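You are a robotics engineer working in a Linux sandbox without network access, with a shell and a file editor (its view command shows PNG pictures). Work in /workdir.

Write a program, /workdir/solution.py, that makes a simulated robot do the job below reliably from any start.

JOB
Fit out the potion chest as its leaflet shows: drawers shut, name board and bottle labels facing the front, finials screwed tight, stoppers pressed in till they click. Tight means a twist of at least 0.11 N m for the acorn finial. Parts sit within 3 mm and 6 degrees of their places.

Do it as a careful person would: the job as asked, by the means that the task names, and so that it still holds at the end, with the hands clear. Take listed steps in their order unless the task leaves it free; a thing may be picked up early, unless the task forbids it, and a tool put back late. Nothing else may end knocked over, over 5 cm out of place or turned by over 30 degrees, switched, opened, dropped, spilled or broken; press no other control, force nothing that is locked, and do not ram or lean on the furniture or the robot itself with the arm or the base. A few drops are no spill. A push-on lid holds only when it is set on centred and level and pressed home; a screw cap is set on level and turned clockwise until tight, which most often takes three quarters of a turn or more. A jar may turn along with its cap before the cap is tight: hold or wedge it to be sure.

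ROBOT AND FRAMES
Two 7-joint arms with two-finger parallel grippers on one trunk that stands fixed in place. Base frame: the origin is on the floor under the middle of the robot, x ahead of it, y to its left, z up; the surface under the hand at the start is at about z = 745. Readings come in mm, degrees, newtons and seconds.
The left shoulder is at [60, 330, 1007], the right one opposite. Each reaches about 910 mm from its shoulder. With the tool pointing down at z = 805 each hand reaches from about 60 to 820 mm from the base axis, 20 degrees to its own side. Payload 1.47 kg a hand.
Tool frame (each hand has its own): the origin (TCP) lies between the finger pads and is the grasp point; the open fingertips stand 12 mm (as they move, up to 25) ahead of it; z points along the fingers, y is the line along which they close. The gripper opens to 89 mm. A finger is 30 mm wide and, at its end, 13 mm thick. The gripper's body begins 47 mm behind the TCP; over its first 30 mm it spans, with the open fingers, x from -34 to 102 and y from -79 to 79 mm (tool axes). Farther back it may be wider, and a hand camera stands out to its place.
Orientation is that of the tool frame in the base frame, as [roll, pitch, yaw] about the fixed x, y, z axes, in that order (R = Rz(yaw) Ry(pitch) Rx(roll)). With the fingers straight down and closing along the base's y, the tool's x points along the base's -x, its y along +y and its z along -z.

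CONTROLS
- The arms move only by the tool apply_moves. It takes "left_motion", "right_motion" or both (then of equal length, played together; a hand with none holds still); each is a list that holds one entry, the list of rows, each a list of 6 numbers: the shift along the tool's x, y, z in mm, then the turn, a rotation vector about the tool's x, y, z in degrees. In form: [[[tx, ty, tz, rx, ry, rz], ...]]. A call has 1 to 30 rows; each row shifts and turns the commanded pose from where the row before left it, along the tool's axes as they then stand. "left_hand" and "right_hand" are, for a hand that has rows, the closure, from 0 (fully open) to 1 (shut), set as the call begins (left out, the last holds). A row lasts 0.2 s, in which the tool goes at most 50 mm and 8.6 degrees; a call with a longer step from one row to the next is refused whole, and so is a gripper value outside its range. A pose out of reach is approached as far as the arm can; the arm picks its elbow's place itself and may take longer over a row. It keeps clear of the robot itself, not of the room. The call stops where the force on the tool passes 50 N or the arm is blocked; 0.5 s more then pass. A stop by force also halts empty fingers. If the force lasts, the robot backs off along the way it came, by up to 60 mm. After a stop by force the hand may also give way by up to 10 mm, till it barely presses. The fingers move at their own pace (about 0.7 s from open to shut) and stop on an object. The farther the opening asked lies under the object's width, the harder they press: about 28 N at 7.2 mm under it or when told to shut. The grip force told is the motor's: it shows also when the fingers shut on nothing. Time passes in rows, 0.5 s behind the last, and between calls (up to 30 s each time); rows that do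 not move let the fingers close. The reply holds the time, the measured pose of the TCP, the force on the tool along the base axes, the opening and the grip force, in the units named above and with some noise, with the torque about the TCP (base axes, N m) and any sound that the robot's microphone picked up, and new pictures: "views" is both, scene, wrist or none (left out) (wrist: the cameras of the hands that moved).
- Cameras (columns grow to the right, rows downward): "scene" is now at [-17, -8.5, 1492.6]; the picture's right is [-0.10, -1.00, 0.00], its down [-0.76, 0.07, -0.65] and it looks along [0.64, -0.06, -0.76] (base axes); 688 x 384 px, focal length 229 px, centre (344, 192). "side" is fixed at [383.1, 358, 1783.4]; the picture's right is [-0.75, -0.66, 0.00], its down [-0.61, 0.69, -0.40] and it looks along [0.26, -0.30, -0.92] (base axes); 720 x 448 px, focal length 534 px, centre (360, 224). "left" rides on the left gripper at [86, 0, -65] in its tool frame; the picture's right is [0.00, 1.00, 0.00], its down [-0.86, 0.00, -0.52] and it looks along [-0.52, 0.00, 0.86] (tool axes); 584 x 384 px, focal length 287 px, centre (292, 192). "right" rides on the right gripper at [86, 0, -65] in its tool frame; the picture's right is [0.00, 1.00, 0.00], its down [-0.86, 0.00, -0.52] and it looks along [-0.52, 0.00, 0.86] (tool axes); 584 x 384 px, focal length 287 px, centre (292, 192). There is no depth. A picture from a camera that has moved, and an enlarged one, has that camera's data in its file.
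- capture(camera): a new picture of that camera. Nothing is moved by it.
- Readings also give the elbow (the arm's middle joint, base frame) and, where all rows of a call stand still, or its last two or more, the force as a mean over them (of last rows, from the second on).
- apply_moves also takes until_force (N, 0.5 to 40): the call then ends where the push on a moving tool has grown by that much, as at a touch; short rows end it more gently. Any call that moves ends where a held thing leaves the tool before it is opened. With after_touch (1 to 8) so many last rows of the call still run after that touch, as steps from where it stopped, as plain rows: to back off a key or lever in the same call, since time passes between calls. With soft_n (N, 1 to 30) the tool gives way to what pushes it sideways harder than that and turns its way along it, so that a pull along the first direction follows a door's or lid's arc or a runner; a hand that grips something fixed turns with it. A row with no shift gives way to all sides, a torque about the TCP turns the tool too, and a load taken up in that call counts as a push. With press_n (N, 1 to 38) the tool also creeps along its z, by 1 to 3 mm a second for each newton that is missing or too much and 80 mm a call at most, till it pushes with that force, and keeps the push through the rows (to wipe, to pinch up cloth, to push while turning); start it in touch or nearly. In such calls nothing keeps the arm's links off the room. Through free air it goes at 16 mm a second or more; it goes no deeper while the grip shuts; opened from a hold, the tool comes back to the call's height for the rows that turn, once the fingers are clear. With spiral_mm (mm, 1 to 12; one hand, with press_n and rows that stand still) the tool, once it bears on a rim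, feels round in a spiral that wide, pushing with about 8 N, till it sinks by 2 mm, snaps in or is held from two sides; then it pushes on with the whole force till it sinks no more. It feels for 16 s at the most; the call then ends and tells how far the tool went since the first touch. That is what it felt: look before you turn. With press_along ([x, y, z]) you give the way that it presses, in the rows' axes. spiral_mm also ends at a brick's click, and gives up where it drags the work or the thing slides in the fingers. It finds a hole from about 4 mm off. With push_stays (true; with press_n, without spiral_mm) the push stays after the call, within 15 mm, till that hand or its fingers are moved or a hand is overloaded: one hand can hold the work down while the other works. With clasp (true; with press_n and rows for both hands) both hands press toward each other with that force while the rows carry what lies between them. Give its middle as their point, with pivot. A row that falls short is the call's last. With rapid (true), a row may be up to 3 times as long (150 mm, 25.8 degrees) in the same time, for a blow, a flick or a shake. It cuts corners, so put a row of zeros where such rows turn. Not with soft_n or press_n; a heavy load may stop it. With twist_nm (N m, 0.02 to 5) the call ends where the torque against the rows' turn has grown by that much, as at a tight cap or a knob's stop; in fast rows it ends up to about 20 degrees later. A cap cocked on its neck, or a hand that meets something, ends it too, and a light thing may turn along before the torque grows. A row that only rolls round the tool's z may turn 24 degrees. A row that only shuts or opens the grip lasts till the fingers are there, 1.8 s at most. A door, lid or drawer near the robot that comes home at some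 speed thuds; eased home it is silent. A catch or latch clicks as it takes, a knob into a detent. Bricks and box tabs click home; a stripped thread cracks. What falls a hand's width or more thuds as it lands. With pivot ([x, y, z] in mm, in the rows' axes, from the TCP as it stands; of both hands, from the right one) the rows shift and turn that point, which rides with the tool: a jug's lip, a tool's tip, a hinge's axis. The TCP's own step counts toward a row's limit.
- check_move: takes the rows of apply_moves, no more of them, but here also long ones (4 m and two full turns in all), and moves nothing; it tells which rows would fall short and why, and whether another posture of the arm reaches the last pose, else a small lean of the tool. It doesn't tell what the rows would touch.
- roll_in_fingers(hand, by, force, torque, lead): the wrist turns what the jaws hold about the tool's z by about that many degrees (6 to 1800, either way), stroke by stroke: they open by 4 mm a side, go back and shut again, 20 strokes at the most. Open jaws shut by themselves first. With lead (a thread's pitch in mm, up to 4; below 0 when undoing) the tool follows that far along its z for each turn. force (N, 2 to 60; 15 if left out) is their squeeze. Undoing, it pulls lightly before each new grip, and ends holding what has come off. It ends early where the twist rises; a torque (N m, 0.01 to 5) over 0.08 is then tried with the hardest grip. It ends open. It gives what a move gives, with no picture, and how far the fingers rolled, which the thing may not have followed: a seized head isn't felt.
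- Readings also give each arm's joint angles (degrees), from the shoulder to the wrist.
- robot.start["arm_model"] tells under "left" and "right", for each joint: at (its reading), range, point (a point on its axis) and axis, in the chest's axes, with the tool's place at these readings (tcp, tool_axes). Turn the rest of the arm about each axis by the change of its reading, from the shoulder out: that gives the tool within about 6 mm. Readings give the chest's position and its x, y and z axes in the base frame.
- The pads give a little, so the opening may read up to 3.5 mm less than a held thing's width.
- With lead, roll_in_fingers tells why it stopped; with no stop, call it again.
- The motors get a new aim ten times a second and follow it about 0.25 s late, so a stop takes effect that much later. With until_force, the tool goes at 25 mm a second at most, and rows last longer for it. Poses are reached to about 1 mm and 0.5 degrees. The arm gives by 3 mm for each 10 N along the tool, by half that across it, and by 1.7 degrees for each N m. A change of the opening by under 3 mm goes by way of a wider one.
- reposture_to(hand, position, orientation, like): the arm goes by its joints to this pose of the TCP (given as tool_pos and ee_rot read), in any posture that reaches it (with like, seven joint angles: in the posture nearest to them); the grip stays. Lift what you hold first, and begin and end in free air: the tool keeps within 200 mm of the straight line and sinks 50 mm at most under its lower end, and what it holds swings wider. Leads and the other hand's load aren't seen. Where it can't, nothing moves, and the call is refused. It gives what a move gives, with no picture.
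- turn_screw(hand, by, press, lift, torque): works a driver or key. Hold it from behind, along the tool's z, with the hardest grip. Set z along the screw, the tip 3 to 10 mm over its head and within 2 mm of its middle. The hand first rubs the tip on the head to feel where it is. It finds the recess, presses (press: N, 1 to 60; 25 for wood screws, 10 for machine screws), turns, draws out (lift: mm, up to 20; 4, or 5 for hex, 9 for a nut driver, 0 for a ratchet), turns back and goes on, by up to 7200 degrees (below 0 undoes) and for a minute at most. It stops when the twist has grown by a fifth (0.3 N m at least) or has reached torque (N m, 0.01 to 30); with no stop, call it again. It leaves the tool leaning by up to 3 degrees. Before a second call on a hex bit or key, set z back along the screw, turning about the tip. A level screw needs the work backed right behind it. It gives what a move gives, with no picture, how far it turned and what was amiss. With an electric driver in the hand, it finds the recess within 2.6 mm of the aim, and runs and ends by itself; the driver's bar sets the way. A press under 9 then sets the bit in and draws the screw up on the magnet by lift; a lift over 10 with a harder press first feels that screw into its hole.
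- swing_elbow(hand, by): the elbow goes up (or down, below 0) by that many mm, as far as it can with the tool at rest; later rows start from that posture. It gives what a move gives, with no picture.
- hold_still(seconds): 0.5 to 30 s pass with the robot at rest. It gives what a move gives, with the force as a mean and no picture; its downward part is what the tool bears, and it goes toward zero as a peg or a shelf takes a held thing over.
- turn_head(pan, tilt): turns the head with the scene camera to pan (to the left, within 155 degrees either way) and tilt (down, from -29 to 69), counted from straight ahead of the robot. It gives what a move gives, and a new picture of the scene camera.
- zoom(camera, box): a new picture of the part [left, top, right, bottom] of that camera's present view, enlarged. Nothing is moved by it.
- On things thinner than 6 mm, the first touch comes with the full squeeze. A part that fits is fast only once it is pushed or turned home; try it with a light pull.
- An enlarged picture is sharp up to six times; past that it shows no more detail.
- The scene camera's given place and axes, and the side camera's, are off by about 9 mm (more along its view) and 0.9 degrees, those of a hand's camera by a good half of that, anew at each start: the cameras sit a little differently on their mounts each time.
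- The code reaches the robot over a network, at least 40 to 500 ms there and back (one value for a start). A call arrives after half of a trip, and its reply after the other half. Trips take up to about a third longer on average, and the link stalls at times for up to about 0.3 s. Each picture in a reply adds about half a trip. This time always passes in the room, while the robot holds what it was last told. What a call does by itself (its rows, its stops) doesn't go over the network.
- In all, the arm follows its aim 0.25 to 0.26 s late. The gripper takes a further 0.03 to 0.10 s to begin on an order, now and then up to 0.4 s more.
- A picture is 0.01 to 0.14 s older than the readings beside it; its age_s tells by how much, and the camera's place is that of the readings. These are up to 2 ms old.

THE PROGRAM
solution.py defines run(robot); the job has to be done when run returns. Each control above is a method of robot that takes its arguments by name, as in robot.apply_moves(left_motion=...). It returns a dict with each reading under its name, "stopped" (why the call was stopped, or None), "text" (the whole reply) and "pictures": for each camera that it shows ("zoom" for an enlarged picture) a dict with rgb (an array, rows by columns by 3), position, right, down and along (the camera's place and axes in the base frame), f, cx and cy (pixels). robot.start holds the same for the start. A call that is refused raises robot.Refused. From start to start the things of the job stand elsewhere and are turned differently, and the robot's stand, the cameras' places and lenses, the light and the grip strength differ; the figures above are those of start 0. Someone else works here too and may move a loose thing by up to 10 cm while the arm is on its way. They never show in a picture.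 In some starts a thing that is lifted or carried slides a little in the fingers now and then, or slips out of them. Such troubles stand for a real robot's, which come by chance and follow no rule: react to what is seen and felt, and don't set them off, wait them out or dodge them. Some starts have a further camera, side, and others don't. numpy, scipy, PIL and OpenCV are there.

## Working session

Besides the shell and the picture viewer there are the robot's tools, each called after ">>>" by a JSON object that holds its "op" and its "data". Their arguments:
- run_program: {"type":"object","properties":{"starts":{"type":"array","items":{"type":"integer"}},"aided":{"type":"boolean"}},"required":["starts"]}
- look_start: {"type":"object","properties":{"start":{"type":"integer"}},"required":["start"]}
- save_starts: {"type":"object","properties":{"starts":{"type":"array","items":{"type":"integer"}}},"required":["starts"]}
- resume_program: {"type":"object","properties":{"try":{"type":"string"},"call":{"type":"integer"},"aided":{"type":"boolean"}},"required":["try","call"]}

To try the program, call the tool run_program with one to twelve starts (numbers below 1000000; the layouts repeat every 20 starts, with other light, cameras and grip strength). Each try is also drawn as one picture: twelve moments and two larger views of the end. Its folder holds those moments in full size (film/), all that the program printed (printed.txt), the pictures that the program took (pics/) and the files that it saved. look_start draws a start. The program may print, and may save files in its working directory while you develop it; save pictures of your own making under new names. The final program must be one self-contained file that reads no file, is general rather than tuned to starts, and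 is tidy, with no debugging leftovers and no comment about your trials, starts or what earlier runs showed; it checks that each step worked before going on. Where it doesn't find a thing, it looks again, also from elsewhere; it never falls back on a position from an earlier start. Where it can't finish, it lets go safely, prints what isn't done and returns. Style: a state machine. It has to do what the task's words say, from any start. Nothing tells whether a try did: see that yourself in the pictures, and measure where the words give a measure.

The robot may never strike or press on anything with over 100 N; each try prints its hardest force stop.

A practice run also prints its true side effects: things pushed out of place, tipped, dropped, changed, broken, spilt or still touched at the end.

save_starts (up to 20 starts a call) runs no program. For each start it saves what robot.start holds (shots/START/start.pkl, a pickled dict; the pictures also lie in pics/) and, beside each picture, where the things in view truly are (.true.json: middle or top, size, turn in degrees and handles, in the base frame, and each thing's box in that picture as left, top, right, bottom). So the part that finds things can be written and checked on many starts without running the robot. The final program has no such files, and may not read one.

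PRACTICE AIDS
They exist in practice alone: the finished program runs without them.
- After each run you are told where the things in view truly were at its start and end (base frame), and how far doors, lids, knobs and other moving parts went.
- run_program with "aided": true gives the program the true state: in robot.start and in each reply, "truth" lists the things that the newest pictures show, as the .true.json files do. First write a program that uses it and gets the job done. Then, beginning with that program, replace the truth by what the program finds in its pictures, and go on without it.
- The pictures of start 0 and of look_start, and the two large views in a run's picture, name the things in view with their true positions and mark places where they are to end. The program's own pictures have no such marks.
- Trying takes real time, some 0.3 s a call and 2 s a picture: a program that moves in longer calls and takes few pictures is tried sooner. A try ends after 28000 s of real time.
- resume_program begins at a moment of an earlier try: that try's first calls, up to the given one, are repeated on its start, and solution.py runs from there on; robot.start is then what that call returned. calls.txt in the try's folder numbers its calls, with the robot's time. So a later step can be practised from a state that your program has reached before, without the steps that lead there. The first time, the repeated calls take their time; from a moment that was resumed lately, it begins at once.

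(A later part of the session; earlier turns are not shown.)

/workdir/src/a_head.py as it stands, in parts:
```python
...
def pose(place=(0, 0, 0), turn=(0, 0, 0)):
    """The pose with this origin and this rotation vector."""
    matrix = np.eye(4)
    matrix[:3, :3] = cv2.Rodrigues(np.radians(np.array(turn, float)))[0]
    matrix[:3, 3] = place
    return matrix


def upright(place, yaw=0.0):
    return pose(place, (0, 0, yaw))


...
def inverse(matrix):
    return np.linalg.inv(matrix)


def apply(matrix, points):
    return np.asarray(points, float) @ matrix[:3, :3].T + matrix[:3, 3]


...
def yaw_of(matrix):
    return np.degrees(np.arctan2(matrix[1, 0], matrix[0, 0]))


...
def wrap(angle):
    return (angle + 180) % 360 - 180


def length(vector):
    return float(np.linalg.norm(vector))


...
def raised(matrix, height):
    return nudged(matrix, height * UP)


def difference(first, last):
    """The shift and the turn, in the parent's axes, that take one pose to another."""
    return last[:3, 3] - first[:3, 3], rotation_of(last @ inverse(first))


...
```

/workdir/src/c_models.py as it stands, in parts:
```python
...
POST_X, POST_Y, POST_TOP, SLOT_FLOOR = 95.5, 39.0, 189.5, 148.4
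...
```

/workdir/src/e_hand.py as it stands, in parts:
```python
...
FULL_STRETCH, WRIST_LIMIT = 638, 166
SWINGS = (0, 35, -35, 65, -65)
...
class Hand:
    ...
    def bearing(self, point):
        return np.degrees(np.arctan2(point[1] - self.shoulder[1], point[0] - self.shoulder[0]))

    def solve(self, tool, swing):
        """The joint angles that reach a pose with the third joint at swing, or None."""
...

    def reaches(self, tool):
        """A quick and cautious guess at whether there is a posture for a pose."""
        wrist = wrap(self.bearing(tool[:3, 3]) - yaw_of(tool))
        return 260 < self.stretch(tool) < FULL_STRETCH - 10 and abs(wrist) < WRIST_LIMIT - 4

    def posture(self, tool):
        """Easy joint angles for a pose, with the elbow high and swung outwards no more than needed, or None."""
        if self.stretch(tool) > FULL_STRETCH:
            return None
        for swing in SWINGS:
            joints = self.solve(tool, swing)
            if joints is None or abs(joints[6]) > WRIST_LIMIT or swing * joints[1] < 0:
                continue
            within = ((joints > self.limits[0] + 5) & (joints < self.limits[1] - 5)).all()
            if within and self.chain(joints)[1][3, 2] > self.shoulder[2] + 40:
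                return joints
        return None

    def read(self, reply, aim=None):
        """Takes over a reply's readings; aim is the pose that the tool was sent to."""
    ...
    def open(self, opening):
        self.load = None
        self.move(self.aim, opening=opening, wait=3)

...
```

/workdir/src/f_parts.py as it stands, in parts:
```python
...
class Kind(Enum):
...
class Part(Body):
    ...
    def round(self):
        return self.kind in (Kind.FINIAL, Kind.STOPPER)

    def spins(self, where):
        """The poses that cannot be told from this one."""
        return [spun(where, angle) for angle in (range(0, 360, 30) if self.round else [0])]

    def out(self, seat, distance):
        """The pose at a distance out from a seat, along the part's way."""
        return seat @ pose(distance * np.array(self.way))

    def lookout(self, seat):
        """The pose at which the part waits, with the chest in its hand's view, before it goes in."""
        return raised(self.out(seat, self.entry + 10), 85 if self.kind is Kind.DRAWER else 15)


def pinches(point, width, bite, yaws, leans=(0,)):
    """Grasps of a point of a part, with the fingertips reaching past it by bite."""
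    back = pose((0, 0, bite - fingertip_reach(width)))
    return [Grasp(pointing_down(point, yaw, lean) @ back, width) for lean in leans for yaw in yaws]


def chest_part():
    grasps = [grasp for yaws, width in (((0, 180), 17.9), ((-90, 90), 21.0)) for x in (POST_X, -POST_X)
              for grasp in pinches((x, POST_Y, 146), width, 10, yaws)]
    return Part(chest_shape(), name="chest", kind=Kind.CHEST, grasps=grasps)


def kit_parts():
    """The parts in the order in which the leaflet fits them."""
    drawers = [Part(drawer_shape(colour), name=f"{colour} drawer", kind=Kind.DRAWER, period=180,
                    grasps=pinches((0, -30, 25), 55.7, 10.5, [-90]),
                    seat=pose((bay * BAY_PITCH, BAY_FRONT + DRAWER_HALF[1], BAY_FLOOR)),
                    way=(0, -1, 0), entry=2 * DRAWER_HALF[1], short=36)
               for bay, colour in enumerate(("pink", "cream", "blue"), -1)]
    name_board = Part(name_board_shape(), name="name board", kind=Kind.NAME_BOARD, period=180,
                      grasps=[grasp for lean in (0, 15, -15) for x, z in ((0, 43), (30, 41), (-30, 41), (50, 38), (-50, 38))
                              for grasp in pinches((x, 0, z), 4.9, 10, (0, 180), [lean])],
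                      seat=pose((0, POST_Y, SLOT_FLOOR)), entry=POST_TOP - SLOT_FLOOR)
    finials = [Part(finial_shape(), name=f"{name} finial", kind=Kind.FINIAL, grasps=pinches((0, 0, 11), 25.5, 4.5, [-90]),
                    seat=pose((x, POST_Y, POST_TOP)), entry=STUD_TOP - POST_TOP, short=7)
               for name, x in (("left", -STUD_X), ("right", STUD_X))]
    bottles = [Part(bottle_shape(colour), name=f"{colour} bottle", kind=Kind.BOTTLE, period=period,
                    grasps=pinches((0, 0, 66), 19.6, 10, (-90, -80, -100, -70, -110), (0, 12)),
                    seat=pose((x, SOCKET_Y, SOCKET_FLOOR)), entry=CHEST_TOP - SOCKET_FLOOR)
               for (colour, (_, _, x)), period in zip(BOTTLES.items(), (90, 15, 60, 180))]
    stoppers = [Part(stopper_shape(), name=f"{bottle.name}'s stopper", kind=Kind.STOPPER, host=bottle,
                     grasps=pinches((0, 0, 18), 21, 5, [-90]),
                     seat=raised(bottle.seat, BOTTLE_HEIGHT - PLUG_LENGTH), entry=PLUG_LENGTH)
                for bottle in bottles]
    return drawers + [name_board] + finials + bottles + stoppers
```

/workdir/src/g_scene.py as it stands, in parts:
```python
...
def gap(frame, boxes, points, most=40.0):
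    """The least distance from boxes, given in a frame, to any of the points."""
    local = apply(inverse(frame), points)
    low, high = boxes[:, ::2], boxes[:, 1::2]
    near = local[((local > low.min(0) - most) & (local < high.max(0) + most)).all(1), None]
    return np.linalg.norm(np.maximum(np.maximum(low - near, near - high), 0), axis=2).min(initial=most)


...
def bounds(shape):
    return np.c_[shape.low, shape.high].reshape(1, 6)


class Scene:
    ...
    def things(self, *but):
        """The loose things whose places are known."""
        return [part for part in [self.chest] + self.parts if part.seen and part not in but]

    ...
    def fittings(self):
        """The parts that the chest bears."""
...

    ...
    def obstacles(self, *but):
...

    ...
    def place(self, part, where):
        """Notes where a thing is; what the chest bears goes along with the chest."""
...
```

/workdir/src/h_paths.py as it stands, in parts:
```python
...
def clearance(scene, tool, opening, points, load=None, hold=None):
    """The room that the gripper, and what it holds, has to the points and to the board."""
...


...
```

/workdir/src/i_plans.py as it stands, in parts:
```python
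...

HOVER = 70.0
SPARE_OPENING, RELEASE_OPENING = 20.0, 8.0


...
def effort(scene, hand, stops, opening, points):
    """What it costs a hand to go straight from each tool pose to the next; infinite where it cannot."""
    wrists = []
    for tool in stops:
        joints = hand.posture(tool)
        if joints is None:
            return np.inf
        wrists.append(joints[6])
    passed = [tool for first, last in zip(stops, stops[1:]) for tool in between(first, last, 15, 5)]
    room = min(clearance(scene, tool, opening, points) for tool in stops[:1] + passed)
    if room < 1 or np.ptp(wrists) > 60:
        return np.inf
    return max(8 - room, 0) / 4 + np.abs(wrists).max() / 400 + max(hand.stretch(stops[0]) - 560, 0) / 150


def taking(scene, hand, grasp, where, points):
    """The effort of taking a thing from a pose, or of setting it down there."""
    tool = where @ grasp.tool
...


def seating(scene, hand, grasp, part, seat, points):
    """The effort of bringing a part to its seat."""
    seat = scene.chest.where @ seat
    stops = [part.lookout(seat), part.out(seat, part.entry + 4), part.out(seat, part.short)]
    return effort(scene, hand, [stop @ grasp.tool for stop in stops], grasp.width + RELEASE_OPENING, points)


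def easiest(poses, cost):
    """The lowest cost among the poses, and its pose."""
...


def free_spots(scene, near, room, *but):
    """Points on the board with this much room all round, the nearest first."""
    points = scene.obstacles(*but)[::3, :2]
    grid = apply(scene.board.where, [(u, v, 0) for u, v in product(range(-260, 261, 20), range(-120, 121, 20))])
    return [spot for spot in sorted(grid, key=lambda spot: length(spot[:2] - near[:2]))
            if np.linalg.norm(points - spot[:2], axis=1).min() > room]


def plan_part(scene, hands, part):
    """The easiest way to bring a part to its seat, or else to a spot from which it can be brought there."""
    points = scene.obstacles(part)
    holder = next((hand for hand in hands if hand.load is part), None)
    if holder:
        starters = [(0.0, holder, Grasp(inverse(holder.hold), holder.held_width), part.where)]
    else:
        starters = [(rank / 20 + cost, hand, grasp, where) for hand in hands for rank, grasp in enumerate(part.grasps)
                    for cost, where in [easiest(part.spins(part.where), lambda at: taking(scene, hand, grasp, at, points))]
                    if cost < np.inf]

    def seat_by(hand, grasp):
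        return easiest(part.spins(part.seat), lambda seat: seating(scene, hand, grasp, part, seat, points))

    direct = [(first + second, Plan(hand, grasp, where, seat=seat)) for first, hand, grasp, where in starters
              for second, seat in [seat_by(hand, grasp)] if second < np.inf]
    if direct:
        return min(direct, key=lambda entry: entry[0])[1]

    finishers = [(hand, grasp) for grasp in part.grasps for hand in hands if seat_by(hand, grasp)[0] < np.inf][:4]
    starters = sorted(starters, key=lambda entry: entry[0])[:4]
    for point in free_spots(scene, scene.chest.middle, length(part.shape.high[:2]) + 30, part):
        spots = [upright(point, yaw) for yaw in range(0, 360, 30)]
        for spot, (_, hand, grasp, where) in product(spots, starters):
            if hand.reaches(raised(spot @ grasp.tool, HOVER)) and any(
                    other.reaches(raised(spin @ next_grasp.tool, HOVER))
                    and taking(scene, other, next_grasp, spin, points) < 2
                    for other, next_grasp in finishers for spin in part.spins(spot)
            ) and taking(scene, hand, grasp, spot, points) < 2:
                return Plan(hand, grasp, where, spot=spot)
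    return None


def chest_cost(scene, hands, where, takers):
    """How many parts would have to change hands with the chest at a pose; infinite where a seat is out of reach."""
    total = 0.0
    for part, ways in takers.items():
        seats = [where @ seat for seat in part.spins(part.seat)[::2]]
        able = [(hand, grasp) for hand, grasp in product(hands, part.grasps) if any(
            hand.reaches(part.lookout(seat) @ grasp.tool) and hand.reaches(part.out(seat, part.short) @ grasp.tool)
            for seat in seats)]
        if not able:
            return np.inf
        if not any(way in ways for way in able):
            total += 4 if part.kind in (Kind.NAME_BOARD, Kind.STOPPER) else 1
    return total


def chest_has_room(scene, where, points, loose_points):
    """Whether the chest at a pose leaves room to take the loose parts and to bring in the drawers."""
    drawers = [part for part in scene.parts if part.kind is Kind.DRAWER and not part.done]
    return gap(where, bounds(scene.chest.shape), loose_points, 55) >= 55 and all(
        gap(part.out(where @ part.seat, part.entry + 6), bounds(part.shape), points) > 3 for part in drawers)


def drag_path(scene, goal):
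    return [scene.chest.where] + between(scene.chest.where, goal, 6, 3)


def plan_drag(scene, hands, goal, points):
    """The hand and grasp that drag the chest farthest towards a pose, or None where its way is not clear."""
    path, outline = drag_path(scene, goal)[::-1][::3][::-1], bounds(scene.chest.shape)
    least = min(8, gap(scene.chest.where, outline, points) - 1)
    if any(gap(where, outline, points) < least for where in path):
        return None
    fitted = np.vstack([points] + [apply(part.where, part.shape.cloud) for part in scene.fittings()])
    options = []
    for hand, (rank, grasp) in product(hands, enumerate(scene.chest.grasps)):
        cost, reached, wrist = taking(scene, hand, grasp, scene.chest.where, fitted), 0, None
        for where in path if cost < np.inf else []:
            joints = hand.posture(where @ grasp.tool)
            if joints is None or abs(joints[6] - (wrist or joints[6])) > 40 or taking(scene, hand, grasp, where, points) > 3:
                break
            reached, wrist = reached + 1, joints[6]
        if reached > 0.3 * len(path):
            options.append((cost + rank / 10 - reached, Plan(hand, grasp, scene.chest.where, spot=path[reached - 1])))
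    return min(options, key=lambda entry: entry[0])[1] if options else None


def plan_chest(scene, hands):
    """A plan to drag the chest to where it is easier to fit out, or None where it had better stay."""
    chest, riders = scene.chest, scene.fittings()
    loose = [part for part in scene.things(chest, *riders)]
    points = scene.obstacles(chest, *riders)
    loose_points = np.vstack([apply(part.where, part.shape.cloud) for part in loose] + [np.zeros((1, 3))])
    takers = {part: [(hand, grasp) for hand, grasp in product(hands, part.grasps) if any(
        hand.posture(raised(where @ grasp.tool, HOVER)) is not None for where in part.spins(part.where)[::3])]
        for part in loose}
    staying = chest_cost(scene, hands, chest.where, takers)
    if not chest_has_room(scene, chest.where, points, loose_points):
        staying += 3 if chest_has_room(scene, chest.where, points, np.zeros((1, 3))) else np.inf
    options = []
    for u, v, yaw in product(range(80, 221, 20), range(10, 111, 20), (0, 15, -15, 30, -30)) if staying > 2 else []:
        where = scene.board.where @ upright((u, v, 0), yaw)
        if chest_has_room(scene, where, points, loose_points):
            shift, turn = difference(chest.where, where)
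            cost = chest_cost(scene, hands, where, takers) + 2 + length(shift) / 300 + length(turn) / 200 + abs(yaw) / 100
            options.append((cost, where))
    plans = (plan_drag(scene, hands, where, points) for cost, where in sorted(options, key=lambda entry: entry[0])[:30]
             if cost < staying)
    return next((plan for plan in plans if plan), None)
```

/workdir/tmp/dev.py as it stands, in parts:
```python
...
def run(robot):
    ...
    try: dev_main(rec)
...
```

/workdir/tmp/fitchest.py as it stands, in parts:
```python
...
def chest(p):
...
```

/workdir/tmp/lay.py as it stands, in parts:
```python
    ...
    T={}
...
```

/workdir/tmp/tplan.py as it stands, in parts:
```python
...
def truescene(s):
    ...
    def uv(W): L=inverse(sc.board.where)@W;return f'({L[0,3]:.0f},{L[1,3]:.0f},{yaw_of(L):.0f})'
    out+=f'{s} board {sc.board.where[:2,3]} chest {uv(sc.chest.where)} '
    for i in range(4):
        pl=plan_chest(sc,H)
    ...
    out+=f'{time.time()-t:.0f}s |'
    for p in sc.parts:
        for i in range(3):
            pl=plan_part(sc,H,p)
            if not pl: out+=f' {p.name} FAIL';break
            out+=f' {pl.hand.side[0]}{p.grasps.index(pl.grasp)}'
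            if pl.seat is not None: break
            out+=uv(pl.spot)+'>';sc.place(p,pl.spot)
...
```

```bash
cd /workdir; python - <<'E'
p='src/e_hand.py';s=open(p).read()
a=s.index("    def reaches(self");b=s.index("    def posture(self")
s=s[:a]+'''    def reaches(self, tool):
        """Whether there is a posture for a pose, with a little to spare; quick in the plain cases."""
        stretch, wrist = self.stretch(tool), wrap(self.bearing(tool[:3, 3]) - yaw_of(tool))
        return stretch < FULL_STRETCH - 8 and (stretch > 280 and abs(wrist) < 155 or self.posture(tool) is not None)

'''+s[b:]
open(p,'w').write(s)
p='src/i_plans.py';s=open(p).read()
a=s.index("def chest_cost(");b=s.index("def chest_has_room")
s=s[:a]+'''def handovers(part, hands, where, takers):
    """The cost of a part changing hands with the chest at a pose; infinite where its seat is out of reach."""
    seats = [where @ seat for seat in part.spins(part.seat)[::3]]

    def brings(hand, grasp):
        return any(all(hand.reaches(stop @ grasp.tool) for stop in (part.lookout(seat), part.out(seat, part.short)))
                   for seat in seats)

    if any(brings(hand, grasp) for hand, grasp in takers):
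        return 0.0
    if any(brings(hand, grasp) for grasp, hand in product(part.grasps, hands)):
        return 4.0 if part.kind in (Kind.NAME_BOARD, Kind.STOPPER) else 1.0
    return np.inf


def chest_cost(hands, where, takers):
    """The cost of fitting out the chest at a pose; once the drawers are in, it may be dragged again."""
    costs = {part: handovers(part, hands, where, ways) for part, ways in takers.items()}
    drawers = [cost for part, cost in costs.items() if part.kind is Kind.DRAWER]
    others = sum(cost for part, cost in costs.items() if part.kind is not Kind.DRAWER)
    return sum(drawers) + min(others, DRAG_COST) if drawers else others


'''+s[b:]
s=s.replace("chest_cost(scene, hands,","chest_cost(hands,")
s=s.replace("product(range(80, 221, 20), range(10, 111, 20), (0, 15, -15, 30, -30)) if staying > 2 else []","product(range(-100, 221, 20), range(-50, 111, 20), (0, 15, -15, 30, -30)) if staying > DRAG_COST else []")
s=s.replace("takers) + 2 + length(shift)","takers) + DRAG_COST + length(shift)")
s=s.replace("HOVER = 70.0\n","HOVER = 70.0\nDRAG_COST = 2.0\n")
open(p,'w').write(s)
p='tmp/tplan.py';s=open(p).read()
a=s.index("    for i in range(4):");b=s.index("        for i in range(3):")
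s=s[:a]+'''    for p in sc.parts:
        for i in range(4 if p.kind in(Kind.DRAWER,Kind.NAME_BOARD) else 0):
            pl=plan_chest(sc,H)
            if not pl: break
            out+=f' drag {pl.hand.side[0]}{sc.chest.grasps.index(pl.grasp)}->{uv(pl.spot)} {time.time()-t:.0f}s';sc.place(sc.chest,pl.spot)
'''+s[b:]
open(p,'w').write(s)
E
cd tmp; export OMP_NUM_THREADS=1 OPENBLAS_NUM_THREADS=1; python tplan.py 0 1 2 3 4 5 6 7 8 9 > a.txt 2>&1 & python tplan.py 10 11 12 13 14 15 16 17 18 19 > b.txt 2>&1; wait; cat a.txt b.txt
```

```text
0 board [574.04   1.14] chest (140,101,0)  r0 r0 r0 name board FAIL left finial FAIL right finial FAIL l5 r6 l0(140,-20,87)> r0 r5 r0 r0 r0 r0 71s
1 board [ 413. -138.] chest (140,100,0)  drag r0->(160,30,0) 21s l0 r0 r0 r1 r0 r0 l5 r0 r0 r7 r0 r0 r0 r0 40s
2 board [399. -64.] chest (149,119,-154)  drag r1->(160,110,-15) 11s r0 l0 r0 r1 r0 r0 l5 r0 r0 r5 r0 r0 r0 r0 27s
3 board [ 468.32 -144.62] chest (140,100,0)  drag r0->(160,90,0) 18s r0 cream drawer FAIL blue drawer FAIL r1 r0 r0 r5 r0 r2 r9 r0 r0 r0 r0 37s
4 board [460.64 -65.33] chest (140,100,0)  drag r0->(160,90,0) 14s l0 r0 blue drawer FAIL r3 r0 r0 r5 r0 r0 r8 r0 r0 r0 r0 25s
5 board [458.32 -42.62] chest (140,102,0)  drag r0->(160,110,0) 9s l0 r0 r0 r3 r0 r0 r5 r0 r5 r2 r0 r0 r0 r0 23s
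6 board [467.  10.] chest (150,113,95)  r0 r0 r0 drag r2->(160,110,-0) 13s r7 r0 r0 l5 r0 l7 r5 r0 r0 r0 r0 22s
7 board [ 470.85 -116.2 ] chest (117,105,-105)  drag r1->(160,110,0) 13s pink drawer FAIL r0 blue drawer FAIL r1 r0 r0 r1 r0 r0 r2 r0 r0 r0 r0 24s
8 board [417.  60.] chest (140,102,0)  drag r0->(160,110,0) 6s r0 r0 l0 l4 l0 r0 l1 r0 l5 l5 l0 r0 r0 r0 19s
9 board [462.32 -59.62] chest (140,100,0)  drag r0->(160,110,0) 10s l0 r0 r0 r3 r0 r0 r5 r0 r0 r2 r0 r0 r0 r0 23s
10 board [574.85  51.8 ] chest (140,104,-0)  drag r0->(160,110,-0) 11s l0 r0 blue drawer FAIL drag r0->(160,10,-0) 57s l15 l0 l0(0,20,-58)> r0 l6 l5 l5 r5 r0 r0 r0 r0 78s
11 board [413. -97.] chest (140,104,0)  drag r0->(160,50,0) 17s l0 r0 r0 r1 r0 r0 l5 r0 r0 r5 r0 r0 r0 r0 39s
12 board [509. -92.] chest (140,103,0)  drag r0->(180,70,0) 14s r0 r0 blue drawer FAIL r1 r0 r0 r5 r0 r8 r2 r0 r0 r0 r0 32s
13 board [ 468.32 -104.62] chest (140,100,0)  drag r0->(160,110,0) 17s r0 r0 blue drawer FAIL r1 r0 r0 r1 r0 r0 r2 r0 r0 r0 r0 33s
14 board [417. -90.] chest (140,102,0)  drag r0->(160,50,0) 12s l0 r0 r0 r1 r0 r0 r1 r0 r0 r5 r0 r0 r0 r0 26s
15 board [520.4  -62.62] chest (140,102,0)  drag r0->(180,70,0) 12s r0 r0 r0 r7 r0 r0 r5 r0 r8 r2 r0 r0 r0 r0 22s
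16 board [422. -15.] chest (140,103,0)  drag r0->(160,110,0) 8s r0 l0 r0 r3 r0 r0 l6 r0 r5 r5 r0 r0 r0 r0 20s
17 board [414.64  47.67] chest (139,100,0)  drag r0->(160,90,0) 8s r0 l0 l0 l4 r0 r0 l1 l0 l0 r5 l0 r0 r0 r0 20s
18 board [523.4   44.38] chest (121,101,-108)  drag r1->(180,50,-0) 7s r0 l0 blue drawer FAIL l15 r0 r0 l6 l5 l5 r5 r0 r0 r0 r0 17s
19 board [414.64 -64.33] chest (141,104,0)  drag r0->(160,110,0) 8s l0 r0 r0 r3 r0 r0 l5 r0 r2 r5 r0 r0 r0 r0 20s
```

```bash
cd /workdir; python - <<'E'
p='src/i_plans.py';s=open(p).read()
a=s.index("def chest_has_room(");b=s.index("def drag_path")
s=s[:a]+'''def chest_has_room(scene, where, points):
    """Whether the chest at a pose stands free, with room before it to bring in the drawers."""
    drawers = [part for part in scene.parts if part.kind is Kind.DRAWER and not part.done]
    return gap(where, bounds(scene.chest.shape), points) > 8 and all(
        gap(part.out(where @ part.seat, part.entry + 6), bounds(part.shape), points) > 3 for part in drawers)


def leaves_room(scene, where, takers):
    """Whether the chest at a pose lets the hands get at the parts that lie about."""
    points = apply(where, scene.chest.shape.cloud)
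    return all(any(taking(scene, hand, grasp, spin, points) < 2 for hand, grasp in ways for spin in part.spins(part.where))
               for part, ways in takers.items() if ways)


'''+s[b:]
a=s.index("def plan_chest(")
s=s[:a]+'''def plan_chest(scene, hands):
    """A plan to drag the chest to where it is easier to fit out, or None where it had better stay."""
    chest, riders = scene.chest, scene.fittings()
    points = scene.obstacles(chest, *riders)
    takers = {part: [(hand, grasp) for hand, grasp in product(hands, part.grasps) if any(
        hand.reaches(raised(spin @ grasp.tool, HOVER)) for spin in part.spins(part.where))]
        for part in scene.things(chest, *riders)}
    fit_to_stay = chest_has_room(scene, chest.where, points) and leaves_room(scene, chest.where, takers)
    staying = chest_cost(hands, chest.where, takers) if fit_to_stay else np.inf
    if staying <= DRAG_COST:
        return None
    options = []
    for u, v, yaw in product(range(-100, 221, 20), range(-50, 111, 20), (0, 15, -15, 30, -30)):
        where = scene.board.where @ upright((u, v, 0), yaw)
        if chest_has_room(scene, where, points):
            shift, turn = difference(chest.where, where)
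            toil = DRAG_COST + length(shift) / 300 + length(turn) / 200 + abs(yaw) / 100
            options.append((toil + chest_cost(hands, where, takers), where))
    plans = (plan_drag(scene, hands, where, points) for cost, where in sorted(options, key=lambda entry: entry[0])
             if cost < staying and leaves_room(scene, where, takers))
    return next((plan for plan in plans if plan), None)
'''
open(p,'w').write(s)
E
cd tmp; cat > t9.py <<'E'
from tplan import *
for s,k in((3,1),(4,2),(7,0),(13,2)):
    sc,H=truescene(s);p=sc.parts[k];pts=sc.obstacles(p);g=p.grasps[0]
    for h in H:
        T=p.where@g.tool;seat=sc.chest.where@p.seat
        print(s,h.side,[h.posture(t) is not None for t in(T,raised(T,70))],round(clearance(sc,T,g.width+20,pts),1),[(round(h.stretch(t@g.tool)),h.posture(t@g.tool) is not None,round(clearance(sc,t@g.tool,g.width+8,pts),1)) for t in(p.lookout(seat),p.out(seat,p.entry+4),p.out(seat,p.short))])
        t=p.lookout(seat)@g.tool;print([h.solve(t,w) for w in SWINGS] if h.side=='right' else '')
E
python t9.py
```

```text
3 left [True, True] 15.2 [(663, False, np.float64(40.0)), (655, False, np.float64(32.5)), (683, False, np.float64(3.1))]

3 right [True, True] 15.2 [(338, True, np.float64(40.0)), (321, False, np.float64(32.5)), (374, True, np.float64(3.1))]
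[array([   6.6 ,   -9.7 ,    0.  ,  140.72,   -0.  ,   48.99, -175.38]), array([-28.98, -11.85,  35.  , 140.58,   8.87,  49.53, 177.68]), array([  42.18,  -11.85,  -35.  ,  140.59,   -8.87,   49.53, -168.44]), array([-60.77, -23.16,  65.  , 139.55,  26.25,  53.71, 164.08]), array([  73.97,  -23.18,  -65.  ,  139.57,  -26.27,   53.72, -154.83])]
4 left [True, True] 15.2 [(648, False, np.float64(40.0)), (639, False, np.float64(32.5)), (668, False, np.float64(3.1))]

4 right [True, True] 15.2 [(332, True, np.float64(40.0)), (314, False, np.float64(32.5)), (367, True, np.float64(3.1))]
[array([   8.7 ,  -11.06,    0.  ,  142.03,    0.  ,   49.03, -172.31]), array([-26.92, -13.51,  35.  , 141.85,  10.12,  49.72, 179.74]), array([  44.33,  -13.51,  -35.  ,  141.85,  -10.11,   49.72, -164.36]), array([-59.03, -26.52,  65.  , 140.56,  29.54,  55.16, 164.5 ]), array([  76.44,  -26.52,  -65.  ,  140.57,  -29.54,   55.15, -149.11])]
7 left [True, True] 0.0 [(705, False, np.float64(0.0)), (696, False, np.float64(0.0)), (716, False, np.float64(0.8))]

7 right [True, True] 0.0 [(582, True, np.float64(0.0)), (565, True, np.float64(0.0)), (536, True, np.float64(0.8))]
[array([ 17.71,  37.97,   0.  ,  75.78,   0.01,  66.25, -55.27]), array([ -5.51,  42.96,  35.  ,  74.94, -24.64,  69.58, -42.26]), array([ 40.93,  42.96, -35.  ,  74.95,  24.66,  69.57, -68.28]), array([-19.68,  56.65,  65.  ,  72.78, -50.24,  79.96, -31.13]), array([ 55.11,  56.64, -65.  ,  72.79,  50.25,  79.95, -79.42])]
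13 left [True, True] 15.2 [(686, False, np.float64(40.0)), (678, False, np.float64(32.5)), (706, False, np.float64(3.1))]

13 right [True, True] 15.2 [(339, True, np.float64(40.0)), (321, False, np.float64(32.5)), (374, True, np.float64(3.1))]
[array([   2.7 ,   -9.7 ,    0.  ,  140.65,    0.  ,   49.05, -179.28]), array([-32.89, -11.86,  35.  , 140.52,   8.87,  49.59, 173.77]), array([  38.29,  -11.85,  -35.  ,  140.52,   -8.86,   49.59, -172.34]), array([-64.71, -23.21,  65.  , 139.5 ,  26.29,  53.79, 160.14]), array([  70.11,  -23.2 ,  -65.  ,  139.5 ,  -26.26,   53.79, -158.72])]
```

```bash
cd /workdir; python - <<'E'
p='src/e_hand.py';s=open(p).read()
a=s.index("    def reaches(self");b=s.index("    def posture(self")
s=s[:a]+'''    def at_ease(self, tool):
        """Whether a pose is in reach with some to spare, and without swinging the elbow out."""
        wrist = wrap(self.bearing(tool[:3, 3]) - yaw_of(tool))
        return abs(wrist) < WRIST_LIMIT - 4 and 260 < self.stretch(tool) < FULL_STRETCH - 8

'''+s[b:]
open(p,'w').write(s)
p='src/i_plans.py';s=open(p).read()
s=s.replace('''        return any(all(hand.reaches(stop @ grasp.tool) for stop in (part.lookout(seat), part.out(seat, part.short)))
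                   for seat in seats)''','''        return any(all(hand.at_ease(stop @ grasp.tool) for stop in part.stops(seat)) for seat in seats)''')
s=s.replace('''    seat = scene.chest.where @ seat
    stops = [part.lookout(seat), part.out(seat, part.entry + 4), part.out(seat, part.short)]
    return effort(scene, hand, [stop @ grasp.tool for stop in stops], grasp.width + RELEASE_OPENING, points)''','''    stops = [stop @ grasp.tool for stop in part.stops(scene.chest.where @ seat)]
    return effort(scene, hand, stops, grasp.width + RELEASE_OPENING, points)''')
s=s.replace("hand.reaches(raised(spin @ grasp.tool, HOVER)) for spin in part.spins(part.where))]","hand.posture(raised(spin @ grasp.tool, HOVER)) is not None for spin in part.spins(part.where))]")
s=s.replace(".reaches(",".at_ease(")
open(p,'w').write(s)
p='src/f_parts.py';s=open(p).read()
a=s.index("    def lookout(self");b=s.index("def pinches")
s=s[:a]+'''    def stops(self, seat):
        """Where the part waits with the chest in its hand's view, where it is lined up, and where its hand stops."""
        lookout = raised(self.out(seat, self.entry + 10), 85 if self.kind is Kind.DRAWER else 15)
        return [lookout, self.out(seat, self.entry + 4), self.out(seat, self.short)]


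'''+s[b:]
open(p,'w').write(s)
E
cd tmp; export OMP_NUM_THREADS=1 OPENBLAS_NUM_THREADS=1; python tplan.py 0 1 2 3 4 5 6 7 8 9 > a.txt 2>&1 & python tplan.py 10 11 12 13 14 15 16 17 18 19 > b.txt 2>&1; wait; cat a.txt b.txt
```

```text
0 board [574.04   1.14] chest (140,101,0)  r0 r0 r0 name board FAIL left finial FAIL right finial FAIL l5 r6 l0(140,-20,87)> r0 r5 r0 r0 r0 r0 129s
1 board [ 413. -138.] chest (140,100,0)  drag r0->(140,90,30) 8s r0 r0 r0 r1 r0 r0 r1 r0 r0 r5 r0 r0 r0 r0 22s
2 board [399. -64.] chest (149,119,-154)  drag r1->(140,90,0) 8s l0 l0 r0 r1 r0 r0 l5 r0 r0 r5 l0 r0 r0 r0 29s
3 board [ 468.32 -144.62] chest (140,100,0)  drag r0->(140,90,30) 9s r0 r0 r0 r2 r0 r0 r1 r0 r0 r5 r0 r0 r0 r0 21s
4 board [460.64 -65.33] chest (140,100,0)  drag r0->(140,90,-15) 11s r0 r0 r0 r3 r0 r0 r5 r0 r0 r5 r0 r0 r0 r0 23s
5 board [458.32 -42.62] chest (140,102,0)  drag r0->(140,50,0) 9s l0 l0 r0 r3 r0 r0 l5 r0 r5 r5 l0 r0 r0 r0 22s
6 board [467.  10.] chest (150,113,95)  r0 r0 r0 drag r2->(140,110,-0) 12s r7 r0 r0 l5 r0 l7 r5 r0 r0 r0 r0 21s
7 board [ 470.85 -116.2 ] chest (117,105,-105)  drag r1->(140,110,-15) 10s pink drawer FAIL r0 r0 r1 r0 r0 r5 r0 r0 r5 r0 r0 r0 r0 21s
8 board [417.  60.] chest (140,102,0)  r0 r0 l0 l0 r0 r0 l1 r0 l5 l5 l0 r0 r0 r0 23s
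9 board [462.32 -59.62] chest (140,100,0)  drag r0->(140,30,0) 13s l0 l0 l0 r3 r0 r0 l6 r0 r0 r5 l0 r0 r0 r0 31s
10 board [574.85  51.8 ] chest (140,104,-0)  l0 r0 blue drawer FAIL drag r0->(140,10,-0) 41s l11 l0 l0(-20,20,-58)> r0 l6 l5 l5 r5 r0 r0 r0 r0 54s
11 board [413. -97.] chest (140,104,0)  drag r0->(140,110,-15) 9s r0 r0 r0 r1 r0 r0 r5 r0 r0 r5 r0 r0 r0 r0 23s
12 board [509. -92.] chest (140,103,0)  drag r0->(140,110,-15) 9s r0 r0 r0 r3 r0 r0 r5 r0 r5 r5 r0 r0 r0 r0 24s
13 board [ 468.32 -104.62] chest (140,100,0)  drag r0->(140,90,-15) 13s r0 r0 r0 r1 r0 r0 r5 r0 r0 r5 r0 r0 r0 r0 32s
14 board [417. -90.] chest (140,102,0)  drag r0->(120,50,0) 13s l0 r0 r0 r1 r0 r0 r5 r0 r0 r2 l0 r0 r0 r0 29s
15 board [520.4  -62.62] chest (140,102,0)  drag r0->(120,50,-15) 9s r0 r0 r0 r7 r0 r0 r5 r0 l5 r5 r0 r0 r0 r0 21s
16 board [422. -15.] chest (140,103,0)  r0 l0 r0 r3 r0 r0 l6 r0 l7 r5 l0 r0 r0 r0 14s
17 board [414.64  47.67] chest (139,100,0)  r0 l0 l0 l0 r0 r0 l1 l0 l0 l5 l0 r0 r0 r0 14s
18 board [523.4   44.38] chest (121,101,-108)  pink drawer FAIL l0 blue drawer FAIL drag r1->(160,50,-0) 33s l15 r0 r0 l6 l5 l5 r5 r0 r0 r0 r0 42s
19 board [414.64 -64.33] chest (141,104,0)  drag r0->(140,70,0) 8s l0 l0 l0 r3 r0 right finial FAIL l6 r0 r0 r5 l0 r0 r0 r0 21s
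```

```bash
cd /workdir/tmp; cat > t9.py <<'E'
from tplan import *
def rep(sc,H,p,g=0):
    pts=sc.obstacles(p);g=p.grasps[g]
    for h in H:
        T=p.where@g.tool;seat=sc.chest.where@p.seat
        print('  ',p.name,h.side,[(round(h.stretch(t)),h.posture(t) is not None) for t in(T,raised(T,70))],round(clearance(sc,T,g.width+20,pts),1),[(round(h.stretch(t@g.tool)),h.posture(t@g.tool) is not None,round(float(clearance(sc,t@g.tool,g.width+8,pts)),1)) for t in p.stops(seat)])
def put(sc,n):
    for p in sc.parts[:n]: p.in_chest=p.seat;p.done=True;sc.place(p,sc.chest.where@p.seat)
for s,k,uvy in((7,0,(140,110,-15)),(10,2,None),(18,0,None),(19,5,(140,70,0))):
    sc,H=truescene(s);print(s,[(p.name[:4],(inverse(sc.board.where)@p.where)[:2,3].round(),round(yaw_of(inverse(sc.board.where)@p.where))) for p in sc.parts[:3]])
    if uvy: sc.place(sc.chest,sc.board.where@upright((*uvy[:2],0),uvy[2]))
    put(sc,k);rep(sc,H,sc.parts[k])
sc,H=truescene(0);put(sc,3);pts=sc.obstacles(sc.chest,*sc.fittings())
print([[round(taking(sc,h,g,sc.chest.where,pts),1) for g in sc.chest.grasps] for h in H],[round(H[1].stretch(raised(sc.chest.where@g.tool,70))) for g in sc.chest.grasps])
E
python t9.py
```

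```text
7 [('pink', array([-155.,  -91.]), 0), ('crea', array([ -44., -104.]), -164), ('blue', array([-238.,  -78.]), 16)]
   pink drawer left [(338, True), (351, True)] 0.0 [(580, True, 40.0), (571, True, 32.5), (617, True, 3.1)]
   pink drawer right [(401, True), (412, True)] 0.0 [(394, True, 40.0), (378, True, 32.5), (421, True, 3.1)]
10 [('pink', array([-153.,  -91.]), 0), ('crea', array([-58., -89.]), 0), ('blue', array([-248.,  -91.]), 0)]
   blue drawer left [(329, True), (343, False)] 19.3 [(623, True, 40.0), (615, True, 32.5), (655, False, 3.1)]
   blue drawer right [(676, False), (682, False)] 19.3 [(459, True, 40.0), (447, True, 32.5), (497, True, 3.1)]
18 [('pink', array([-153.,  -89.]), 0), ('crea', array([-58., -89.]), 0), ('blue', array([-248.,  -91.]), 0)]
   pink drawer left [(296, True), (311, True)] 15.2 [(672, False, 0.0), (661, False, 0.0), (669, False, 2.3)]
   pink drawer right [(558, True), (566, True)] 15.2 [(690, False, 0.0), (675, False, 0.0), (637, True, 2.3)]
19 [('pink', array([-154.,  -89.]), 0), ('crea', array([-59., -89.]), 0), ('blue', array([-264.,  -76.]), 93)]
   right finial left [(520, True), (528, True)] 0.0 [(752, False, 35.7), (745, False, 16.4), (743, False, 8.9)]
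   right finial right [(470, True), (479, True)] 0.0 [(466, False, 35.7), (455, False, 16.4), (451, False, 8.9)]
[[inf, inf, inf, inf, inf, inf, inf, inf], [inf, inf, inf, inf, inf, inf, inf, inf]] [639, 639, 681, 681, 639, 639, 681, 681]
```

```bash
cd /workdir; python - <<'E'
p='src/i_plans.py';s=open(p).read()
s=s.replace("SPARE_OPENING, RELEASE_OPENING = 20.0, 8.0\n","SPARE_OPENING = 8.0\nNOTHING = np.zeros((0, 3))\n").replace("RELEASE_OPENING","SPARE_OPENING")
s=s.replace("return max(8 - room, 0) / 4 +","return max(12 - room, 0) / 8 +")
a=s.index("def leaves_room(");b=s.index("def drag_path")
s=s[:a]+'''def leaves_room(scene, where, takers):
    """Whether the chest at a pose lets the hands get at the parts that lie about."""
    points = apply(where, scene.chest.shape.cloud)
    return all(any(taking(scene, hand, grasp, start, points) < cost + 0.8 for cost, hand, grasp, start in ways)
               for ways in takers.values() if ways)


'''+s[b:]
s=s.replace('''    takers = {part: [(hand, grasp) for hand, grasp in product(hands, part.grasps) if any(
        hand.posture(raised(spin @ grasp.tool, HOVER)) is not None for spin in part.spins(part.where))]
        for part in scene.things(chest, *riders)}
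''','''    loose = [part for part in scene.parts if part.seen and part not in riders]
    takers = {part: ways_to_take(scene, hands, part, scene.obstacles(chest, *riders, *loose[:index + 1]))
              for index, part in enumerate(loose)}
''')
s=s.replace("    if any(brings(hand, grasp) for hand, grasp in takers):","    if any(brings(hand, grasp) for hand, grasp in {(hand, grasp) for _, hand, grasp, _ in ways}):")
s=s.replace("def handovers(part, hands, where, takers):","def handovers(part, hands, where, ways):")
s=s.replace('''        starters = [(rank / 20 + cost, hand, grasp, where) for hand in hands for rank, grasp in enumerate(part.grasps)
                    for cost, where in [easiest(part.spins(part.where), lambda at: taking(scene, hand, grasp, at, points))]
                    if cost < np.inf]

    def seat_by''','''        starters = ways_to_take(scene, hands, part, points)

    @lru_cache(maxsize=None)
    def seat_by''')
s=s.replace("    starters = sorted(starters, key=lambda entry: entry[0])[:4]\n","")
s=s.replace("product(spots, starters)","product(spots, starters[:12])")
s=s.replace('''def free_spots(''','''def ways_to_take(scene, hands, part, points):
    """Each way to take a thing, the easiest first: its cost, the hand, the grasp and the thing's pose."""
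    ways = [(rank / 20 + taking(scene, hand, grasp, start, points), hand, grasp, start)
            for hand, (rank, grasp), start in product(hands, enumerate(part.grasps), part.spins(part.where))]
    return sorted((way for way in ways if way[0] < np.inf), key=lambda way: way[0])


def free_spots(''')
s=s.replace('''    for hand, (rank, grasp) in product(hands, enumerate(scene.chest.grasps)):
        cost, reached, wrist = taking(scene, hand, grasp, scene.chest.where, fitted), 0, None
        for where in path if cost < np.inf else []:''','''    for cost, hand, grasp, _ in ways_to_take(scene, hands, scene.chest, fitted):
        reached, wrist = 0, None
        for where in path:''')
s=s.replace("cost + rank / 10 - reached","cost - reached")
s=s.replace("NOTHING = np.zeros((0, 3))\n","")
s=s.replace("def plan_chest(scene, hands):","def plan_chest(scene, hands, must=False):").replace("fit_to_stay = chest_has_room","fit_to_stay = not must and chest_has_room")
open(p,'w').write(s)
p='src/f_parts.py';s=open(p).read()
s=s.replace('''    grasps = [grasp for yaws, width in (((0, 180), 17.9), ((-90, 90), 21.0)) for x in (POST_X, -POST_X)
              for grasp in pinches((x, POST_Y, 146), width, 10, yaws)]''','''    grasps = [grasp for lean in (0, 15, -15) for yaws, width in (((0, 180), 17.9), ((-90, 90), 21.0))
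              for x in (POST_X, -POST_X) for grasp in pinches((x, POST_Y, 146), width, 10, yaws, [lean])]''')
s=s.replace("grasps=pinches((0, -30, 25), 55.7, 10.5, [-90]),","grasps=pinches((0, -30, 25), 55.7, 10.5, [-90]) + pinches((0, -29, 25), 55.7, 10.5, [90], [-15]),")
open(p,'w').write(s)
p='tmp/tplan.py';s=open(p).read()
s=s.replace('''    for p in sc.parts:
        for i in range(4 if''','''    while todo:=[p for p in sc.parts if not p.done]:
        p=todo[0]
        for i in range(4 if''')
s=s.replace('''        for i in range(3):
            pl=plan_part''','''        p=next((q for q in todo if q.kind is p.kind and plan_part(sc,H,q)),p)
        if p is not todo[0]: out+=' *'
        for i in range(3):
            pl=plan_part''')
open(p,'w').write(s)
E
cd tmp; export OMP_NUM_THREADS=1 OPENBLAS_NUM_THREADS=1; timeout 570 python tplan.py 0 1 2 3 4 5 6 7 8 9 > a.txt 2>&1 & timeout 570 python tplan.py 10 11 12 13 14 15 16 17 18 19 > b.txt 2>&1; wait; cat a.txt b.txt
```

```text
0 board [574.04   1.14] chest (140,101,0)  r1 r1 r1 drag r12->(140,-10,0) 28s l15 l0 l0(-20,-0,-63)> r0 l6 l5 l5 r2 r0 r0 r0 r0 112s
1 board [ 413. -138.] chest (140,100,0)  drag r0->(140,90,-15) 18s l1 r1 r1 r1 r0 r0 r5 r0 r0 r5 r0 r0 r0 r0 59s
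2 board [399. -64.] chest (149,119,-154)  drag r1->(140,110,0) 13s r1 r1 r1 r1 r0 r0 l5 r0 r6 r5 r0 r0 r0 r0 54s
3 board [ 468.32 -144.62] chest (140,100,0)  drag r0->(180,110,0) 11s r1 r1 r1 r1 r0 r0 r5 r0 r6 r2 r0 r0 r0 r0 36s
4 board [460.64 -65.33] chest (140,100,0)  drag r0->(140,90,0) 8s r1 r1 r1 r3 r0 r0 l5 r0 r0 r7 r0 r0 r0 r0 36s
5 board [458.32 -42.62] chest (140,102,0)  r1 r1 r1 r3 r0 r0 l5 r0 r5 r7 r0 r0 r0 r0 28s
6 board [467.  10.] chest (150,113,95)  r1 r1 r1 drag r2->(140,110,-0) 20s r7 r0 r0 l5 r0 l7 r5 r0 r0 r0 r0 39s
7 board [ 470.85 -116.2 ] chest (117,105,-105)  drag r1->(140,110,-15) 12s * l1 * r1 l1 r1 r0 r0 r5 r0 r6 r5 r0 r0 r0 r0 56s
8 board [417.  60.] chest (140,102,0)  l1 l1 r1 l0 l0 r0 l6 r0 l5 l6 l0 r0 r0 r0 52s
9 board [462.32 -59.62] chest (140,100,0)  drag r0->(140,90,0) 13s r1 r1 r1 r3 r0 r0 l5 r0 r0 r7 r0 r0 r0 r0 51s
10 board [574.85  51.8 ] chest (140,104,-0)  l1 l1 l1 drag r1->(140,10,-0) 35s l11 l0 l0(-20,20,-58)> r0 l6 l6 l6 l6 l0 r0 r0 r0 114s
11 board [413. -97.] chest (140,104,0)  drag r0->(140,90,0) 15s r1 r1 r1 r1 r0 r0 l5 r0 r6 r5 r0 r0 r0 r0 64s
12 board [509. -92.] chest (140,103,0)  r1 r1 r1 r3 r0 right finial FAIL r5 r0 r5 r5 r0 r0 r0 r0 38s
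13 board [ 468.32 -104.62] chest (140,100,0)  drag r0->(140,110,0) 11s r1 r1 r1 r1 r0 r0 r5 r0 r0 r7 r0 r0 r0 r0 50s
14 board [417. -90.] chest (140,102,0)  drag r0->(140,90,0) 11s r1 r0 r1 r1 r0 r0 r5 r0 r6 r6 r0 r0 r0 r0 54s
15 board [520.4  -62.62] chest (140,102,0)  r1 r1 l0(-60,-100,91)> r1 r7 r0 r0 r5 r0 r8(140,-20,91)> r0 r5 r0 r0 r0 r0 31s
16 board [422. -15.] chest (140,103,0)  l1 r1 r1 r3 r0 r0 l6 r0 l6 r5 l0 r0 r0 r0 49s
17 board [414.64  47.67] chest (139,100,0)  l1 r1 r1 l0 r0 r0 l6 l0 l0 l6 l0 r0 r0 r0 53s
18 board [523.4   44.38] chest (121,101,-108)  drag r1->(160,50,-0) 18s l1 l1 l1 l15 r0 r0 l6 l5 l5 r5 r0 r0 r0 r0 60s
19 board [414.64 -64.33] chest (141,104,0)  r1 r1 r1 r3 r0 r0 l5 r0 l5 r5 r0 r0 r0 r0 43s
```

```bash
cd /workdir; python - <<'E'
p='src/i_plans.py';s=open(p).read()
s=s.replace("    return max(12 - room, 0) / 8 + np.abs(wrists).max() / 400 + max(hand.stretch(stops[0]) - 560, 0) / 150","    return max(12 - room, 0) / 8 + (np.abs(wrists).max() / 200) ** 4 + max(hand.stretch(stops[0]) - 560, 0) / 150")
open(p,'w').write(s)
E
cd tmp; cat > t9.py <<'E'
from tplan import *
def put(sc,n):
    for p in sc.parts[:n]: p.in_chest=p.seat;p.done=True;sc.place(p,sc.chest.where@p.seat)
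sc,H=truescene(12);put(sc,5);p=sc.parts[5];pts=sc.obstacles(p);g=p.grasps[0];print(len(pts),(inverse(sc.board.where)@p.where)[:3,3])
for h in H:
    print([(round(h.stretch(w@g.tool)),round(float(clearance(sc,w@g.tool,g.width+8,pts)),1)) for w in p.spins(p.where)])
    print([round(taking(sc,h,g,w,pts),1) for w in p.spins(p.where)],[round(seating(sc,h,g,p,w,pts),1) for w in p.spins(p.seat)])
import cProfile;cProfile.run('plan_chest(*truescene(3))','prof');import pstats;pstats.Stats('prof').sort_stats('cumtime').print_stats(12)
E
python t9.py | cut -c1-200 | grep -v '^$' | head -30
```

```text
21931 [-14. 115.   0.]
[(621, 0.0), (621, 0.0), (621, 0.0), (621, 0.0), (621, 0.0), (621, 0.0), (621, 0.0), (621, 0.0), (621, 0.0), (621, 0.0), (621, 0.0), (621, 0.0)]
[inf, inf, inf, inf, inf, inf, inf, inf, inf, inf, inf, inf] [inf, inf, inf, inf, inf, inf, inf, inf, inf, inf, inf, inf]
[(542, 0.0), (542, 0.0), (542, 0.0), (542, 0.0), (542, 0.0), (542, 0.0), (542, 0.0), (542, 0.0), (542, 0.0), (542, 0.0), (542, 0.0), (542, 0.0)]
[inf, inf, inf, inf, inf, inf, inf, inf, inf, inf, inf, inf] [np.float64(0.9), np.float64(1.0), np.float64(0.2), np.float64(0.1), np.float64(0.1), np.float64(0.7), np.float64(0.5), np.float64(0.7), np
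Mon Dec 21 11:56:06 2026    prof
         2404821 function calls (2394811 primitive calls) in 17.098 seconds
   Ordered by: cumulative time
   List reduced from 312 to 12 due to restriction <12>
   ncalls  tottime  percall  cumtime  percall filename:lineno(function)
        1    0.000    0.000   17.153   17.153 {built-in method builtins.exec}
        1    0.001    0.001   17.153   17.153 <string>:1(<module>)
        1    0.029    0.029   16.838   16.838 /workdir/src/i_plans.py:158(plan_chest)
      439    0.008    0.000    8.301    0.019 /workdir/src/i_plans.py:35(taking)
      439    0.023    0.000    8.238    0.019 /workdir/src/i_plans.py:20(effort)
     3642    3.052    0.001    7.347    0.002 /workdir/src/g_scene.py:9(gap)
       15    0.003    0.000    6.751    0.450 /workdir/src/i_plans.py:52(ways_to_take)
8446/3742    0.025    0.000    5.128    0.001 {built-in method builtins.min}
     2744    0.011    0.000    5.120    0.002 /workdir/src/i_plans.py:29(<genexpr>)
     2352    0.021    0.000    5.109    0.002 /workdir/src/h_paths.py:5(clearance)
     4704    0.025    0.000    4.937    0.001 /workdir/src/h_paths.py:8(<genexpr>)
      119    0.014    0.000    3.113    0.026 /workdir/src/i_plans.py:112(chest_cost)
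```

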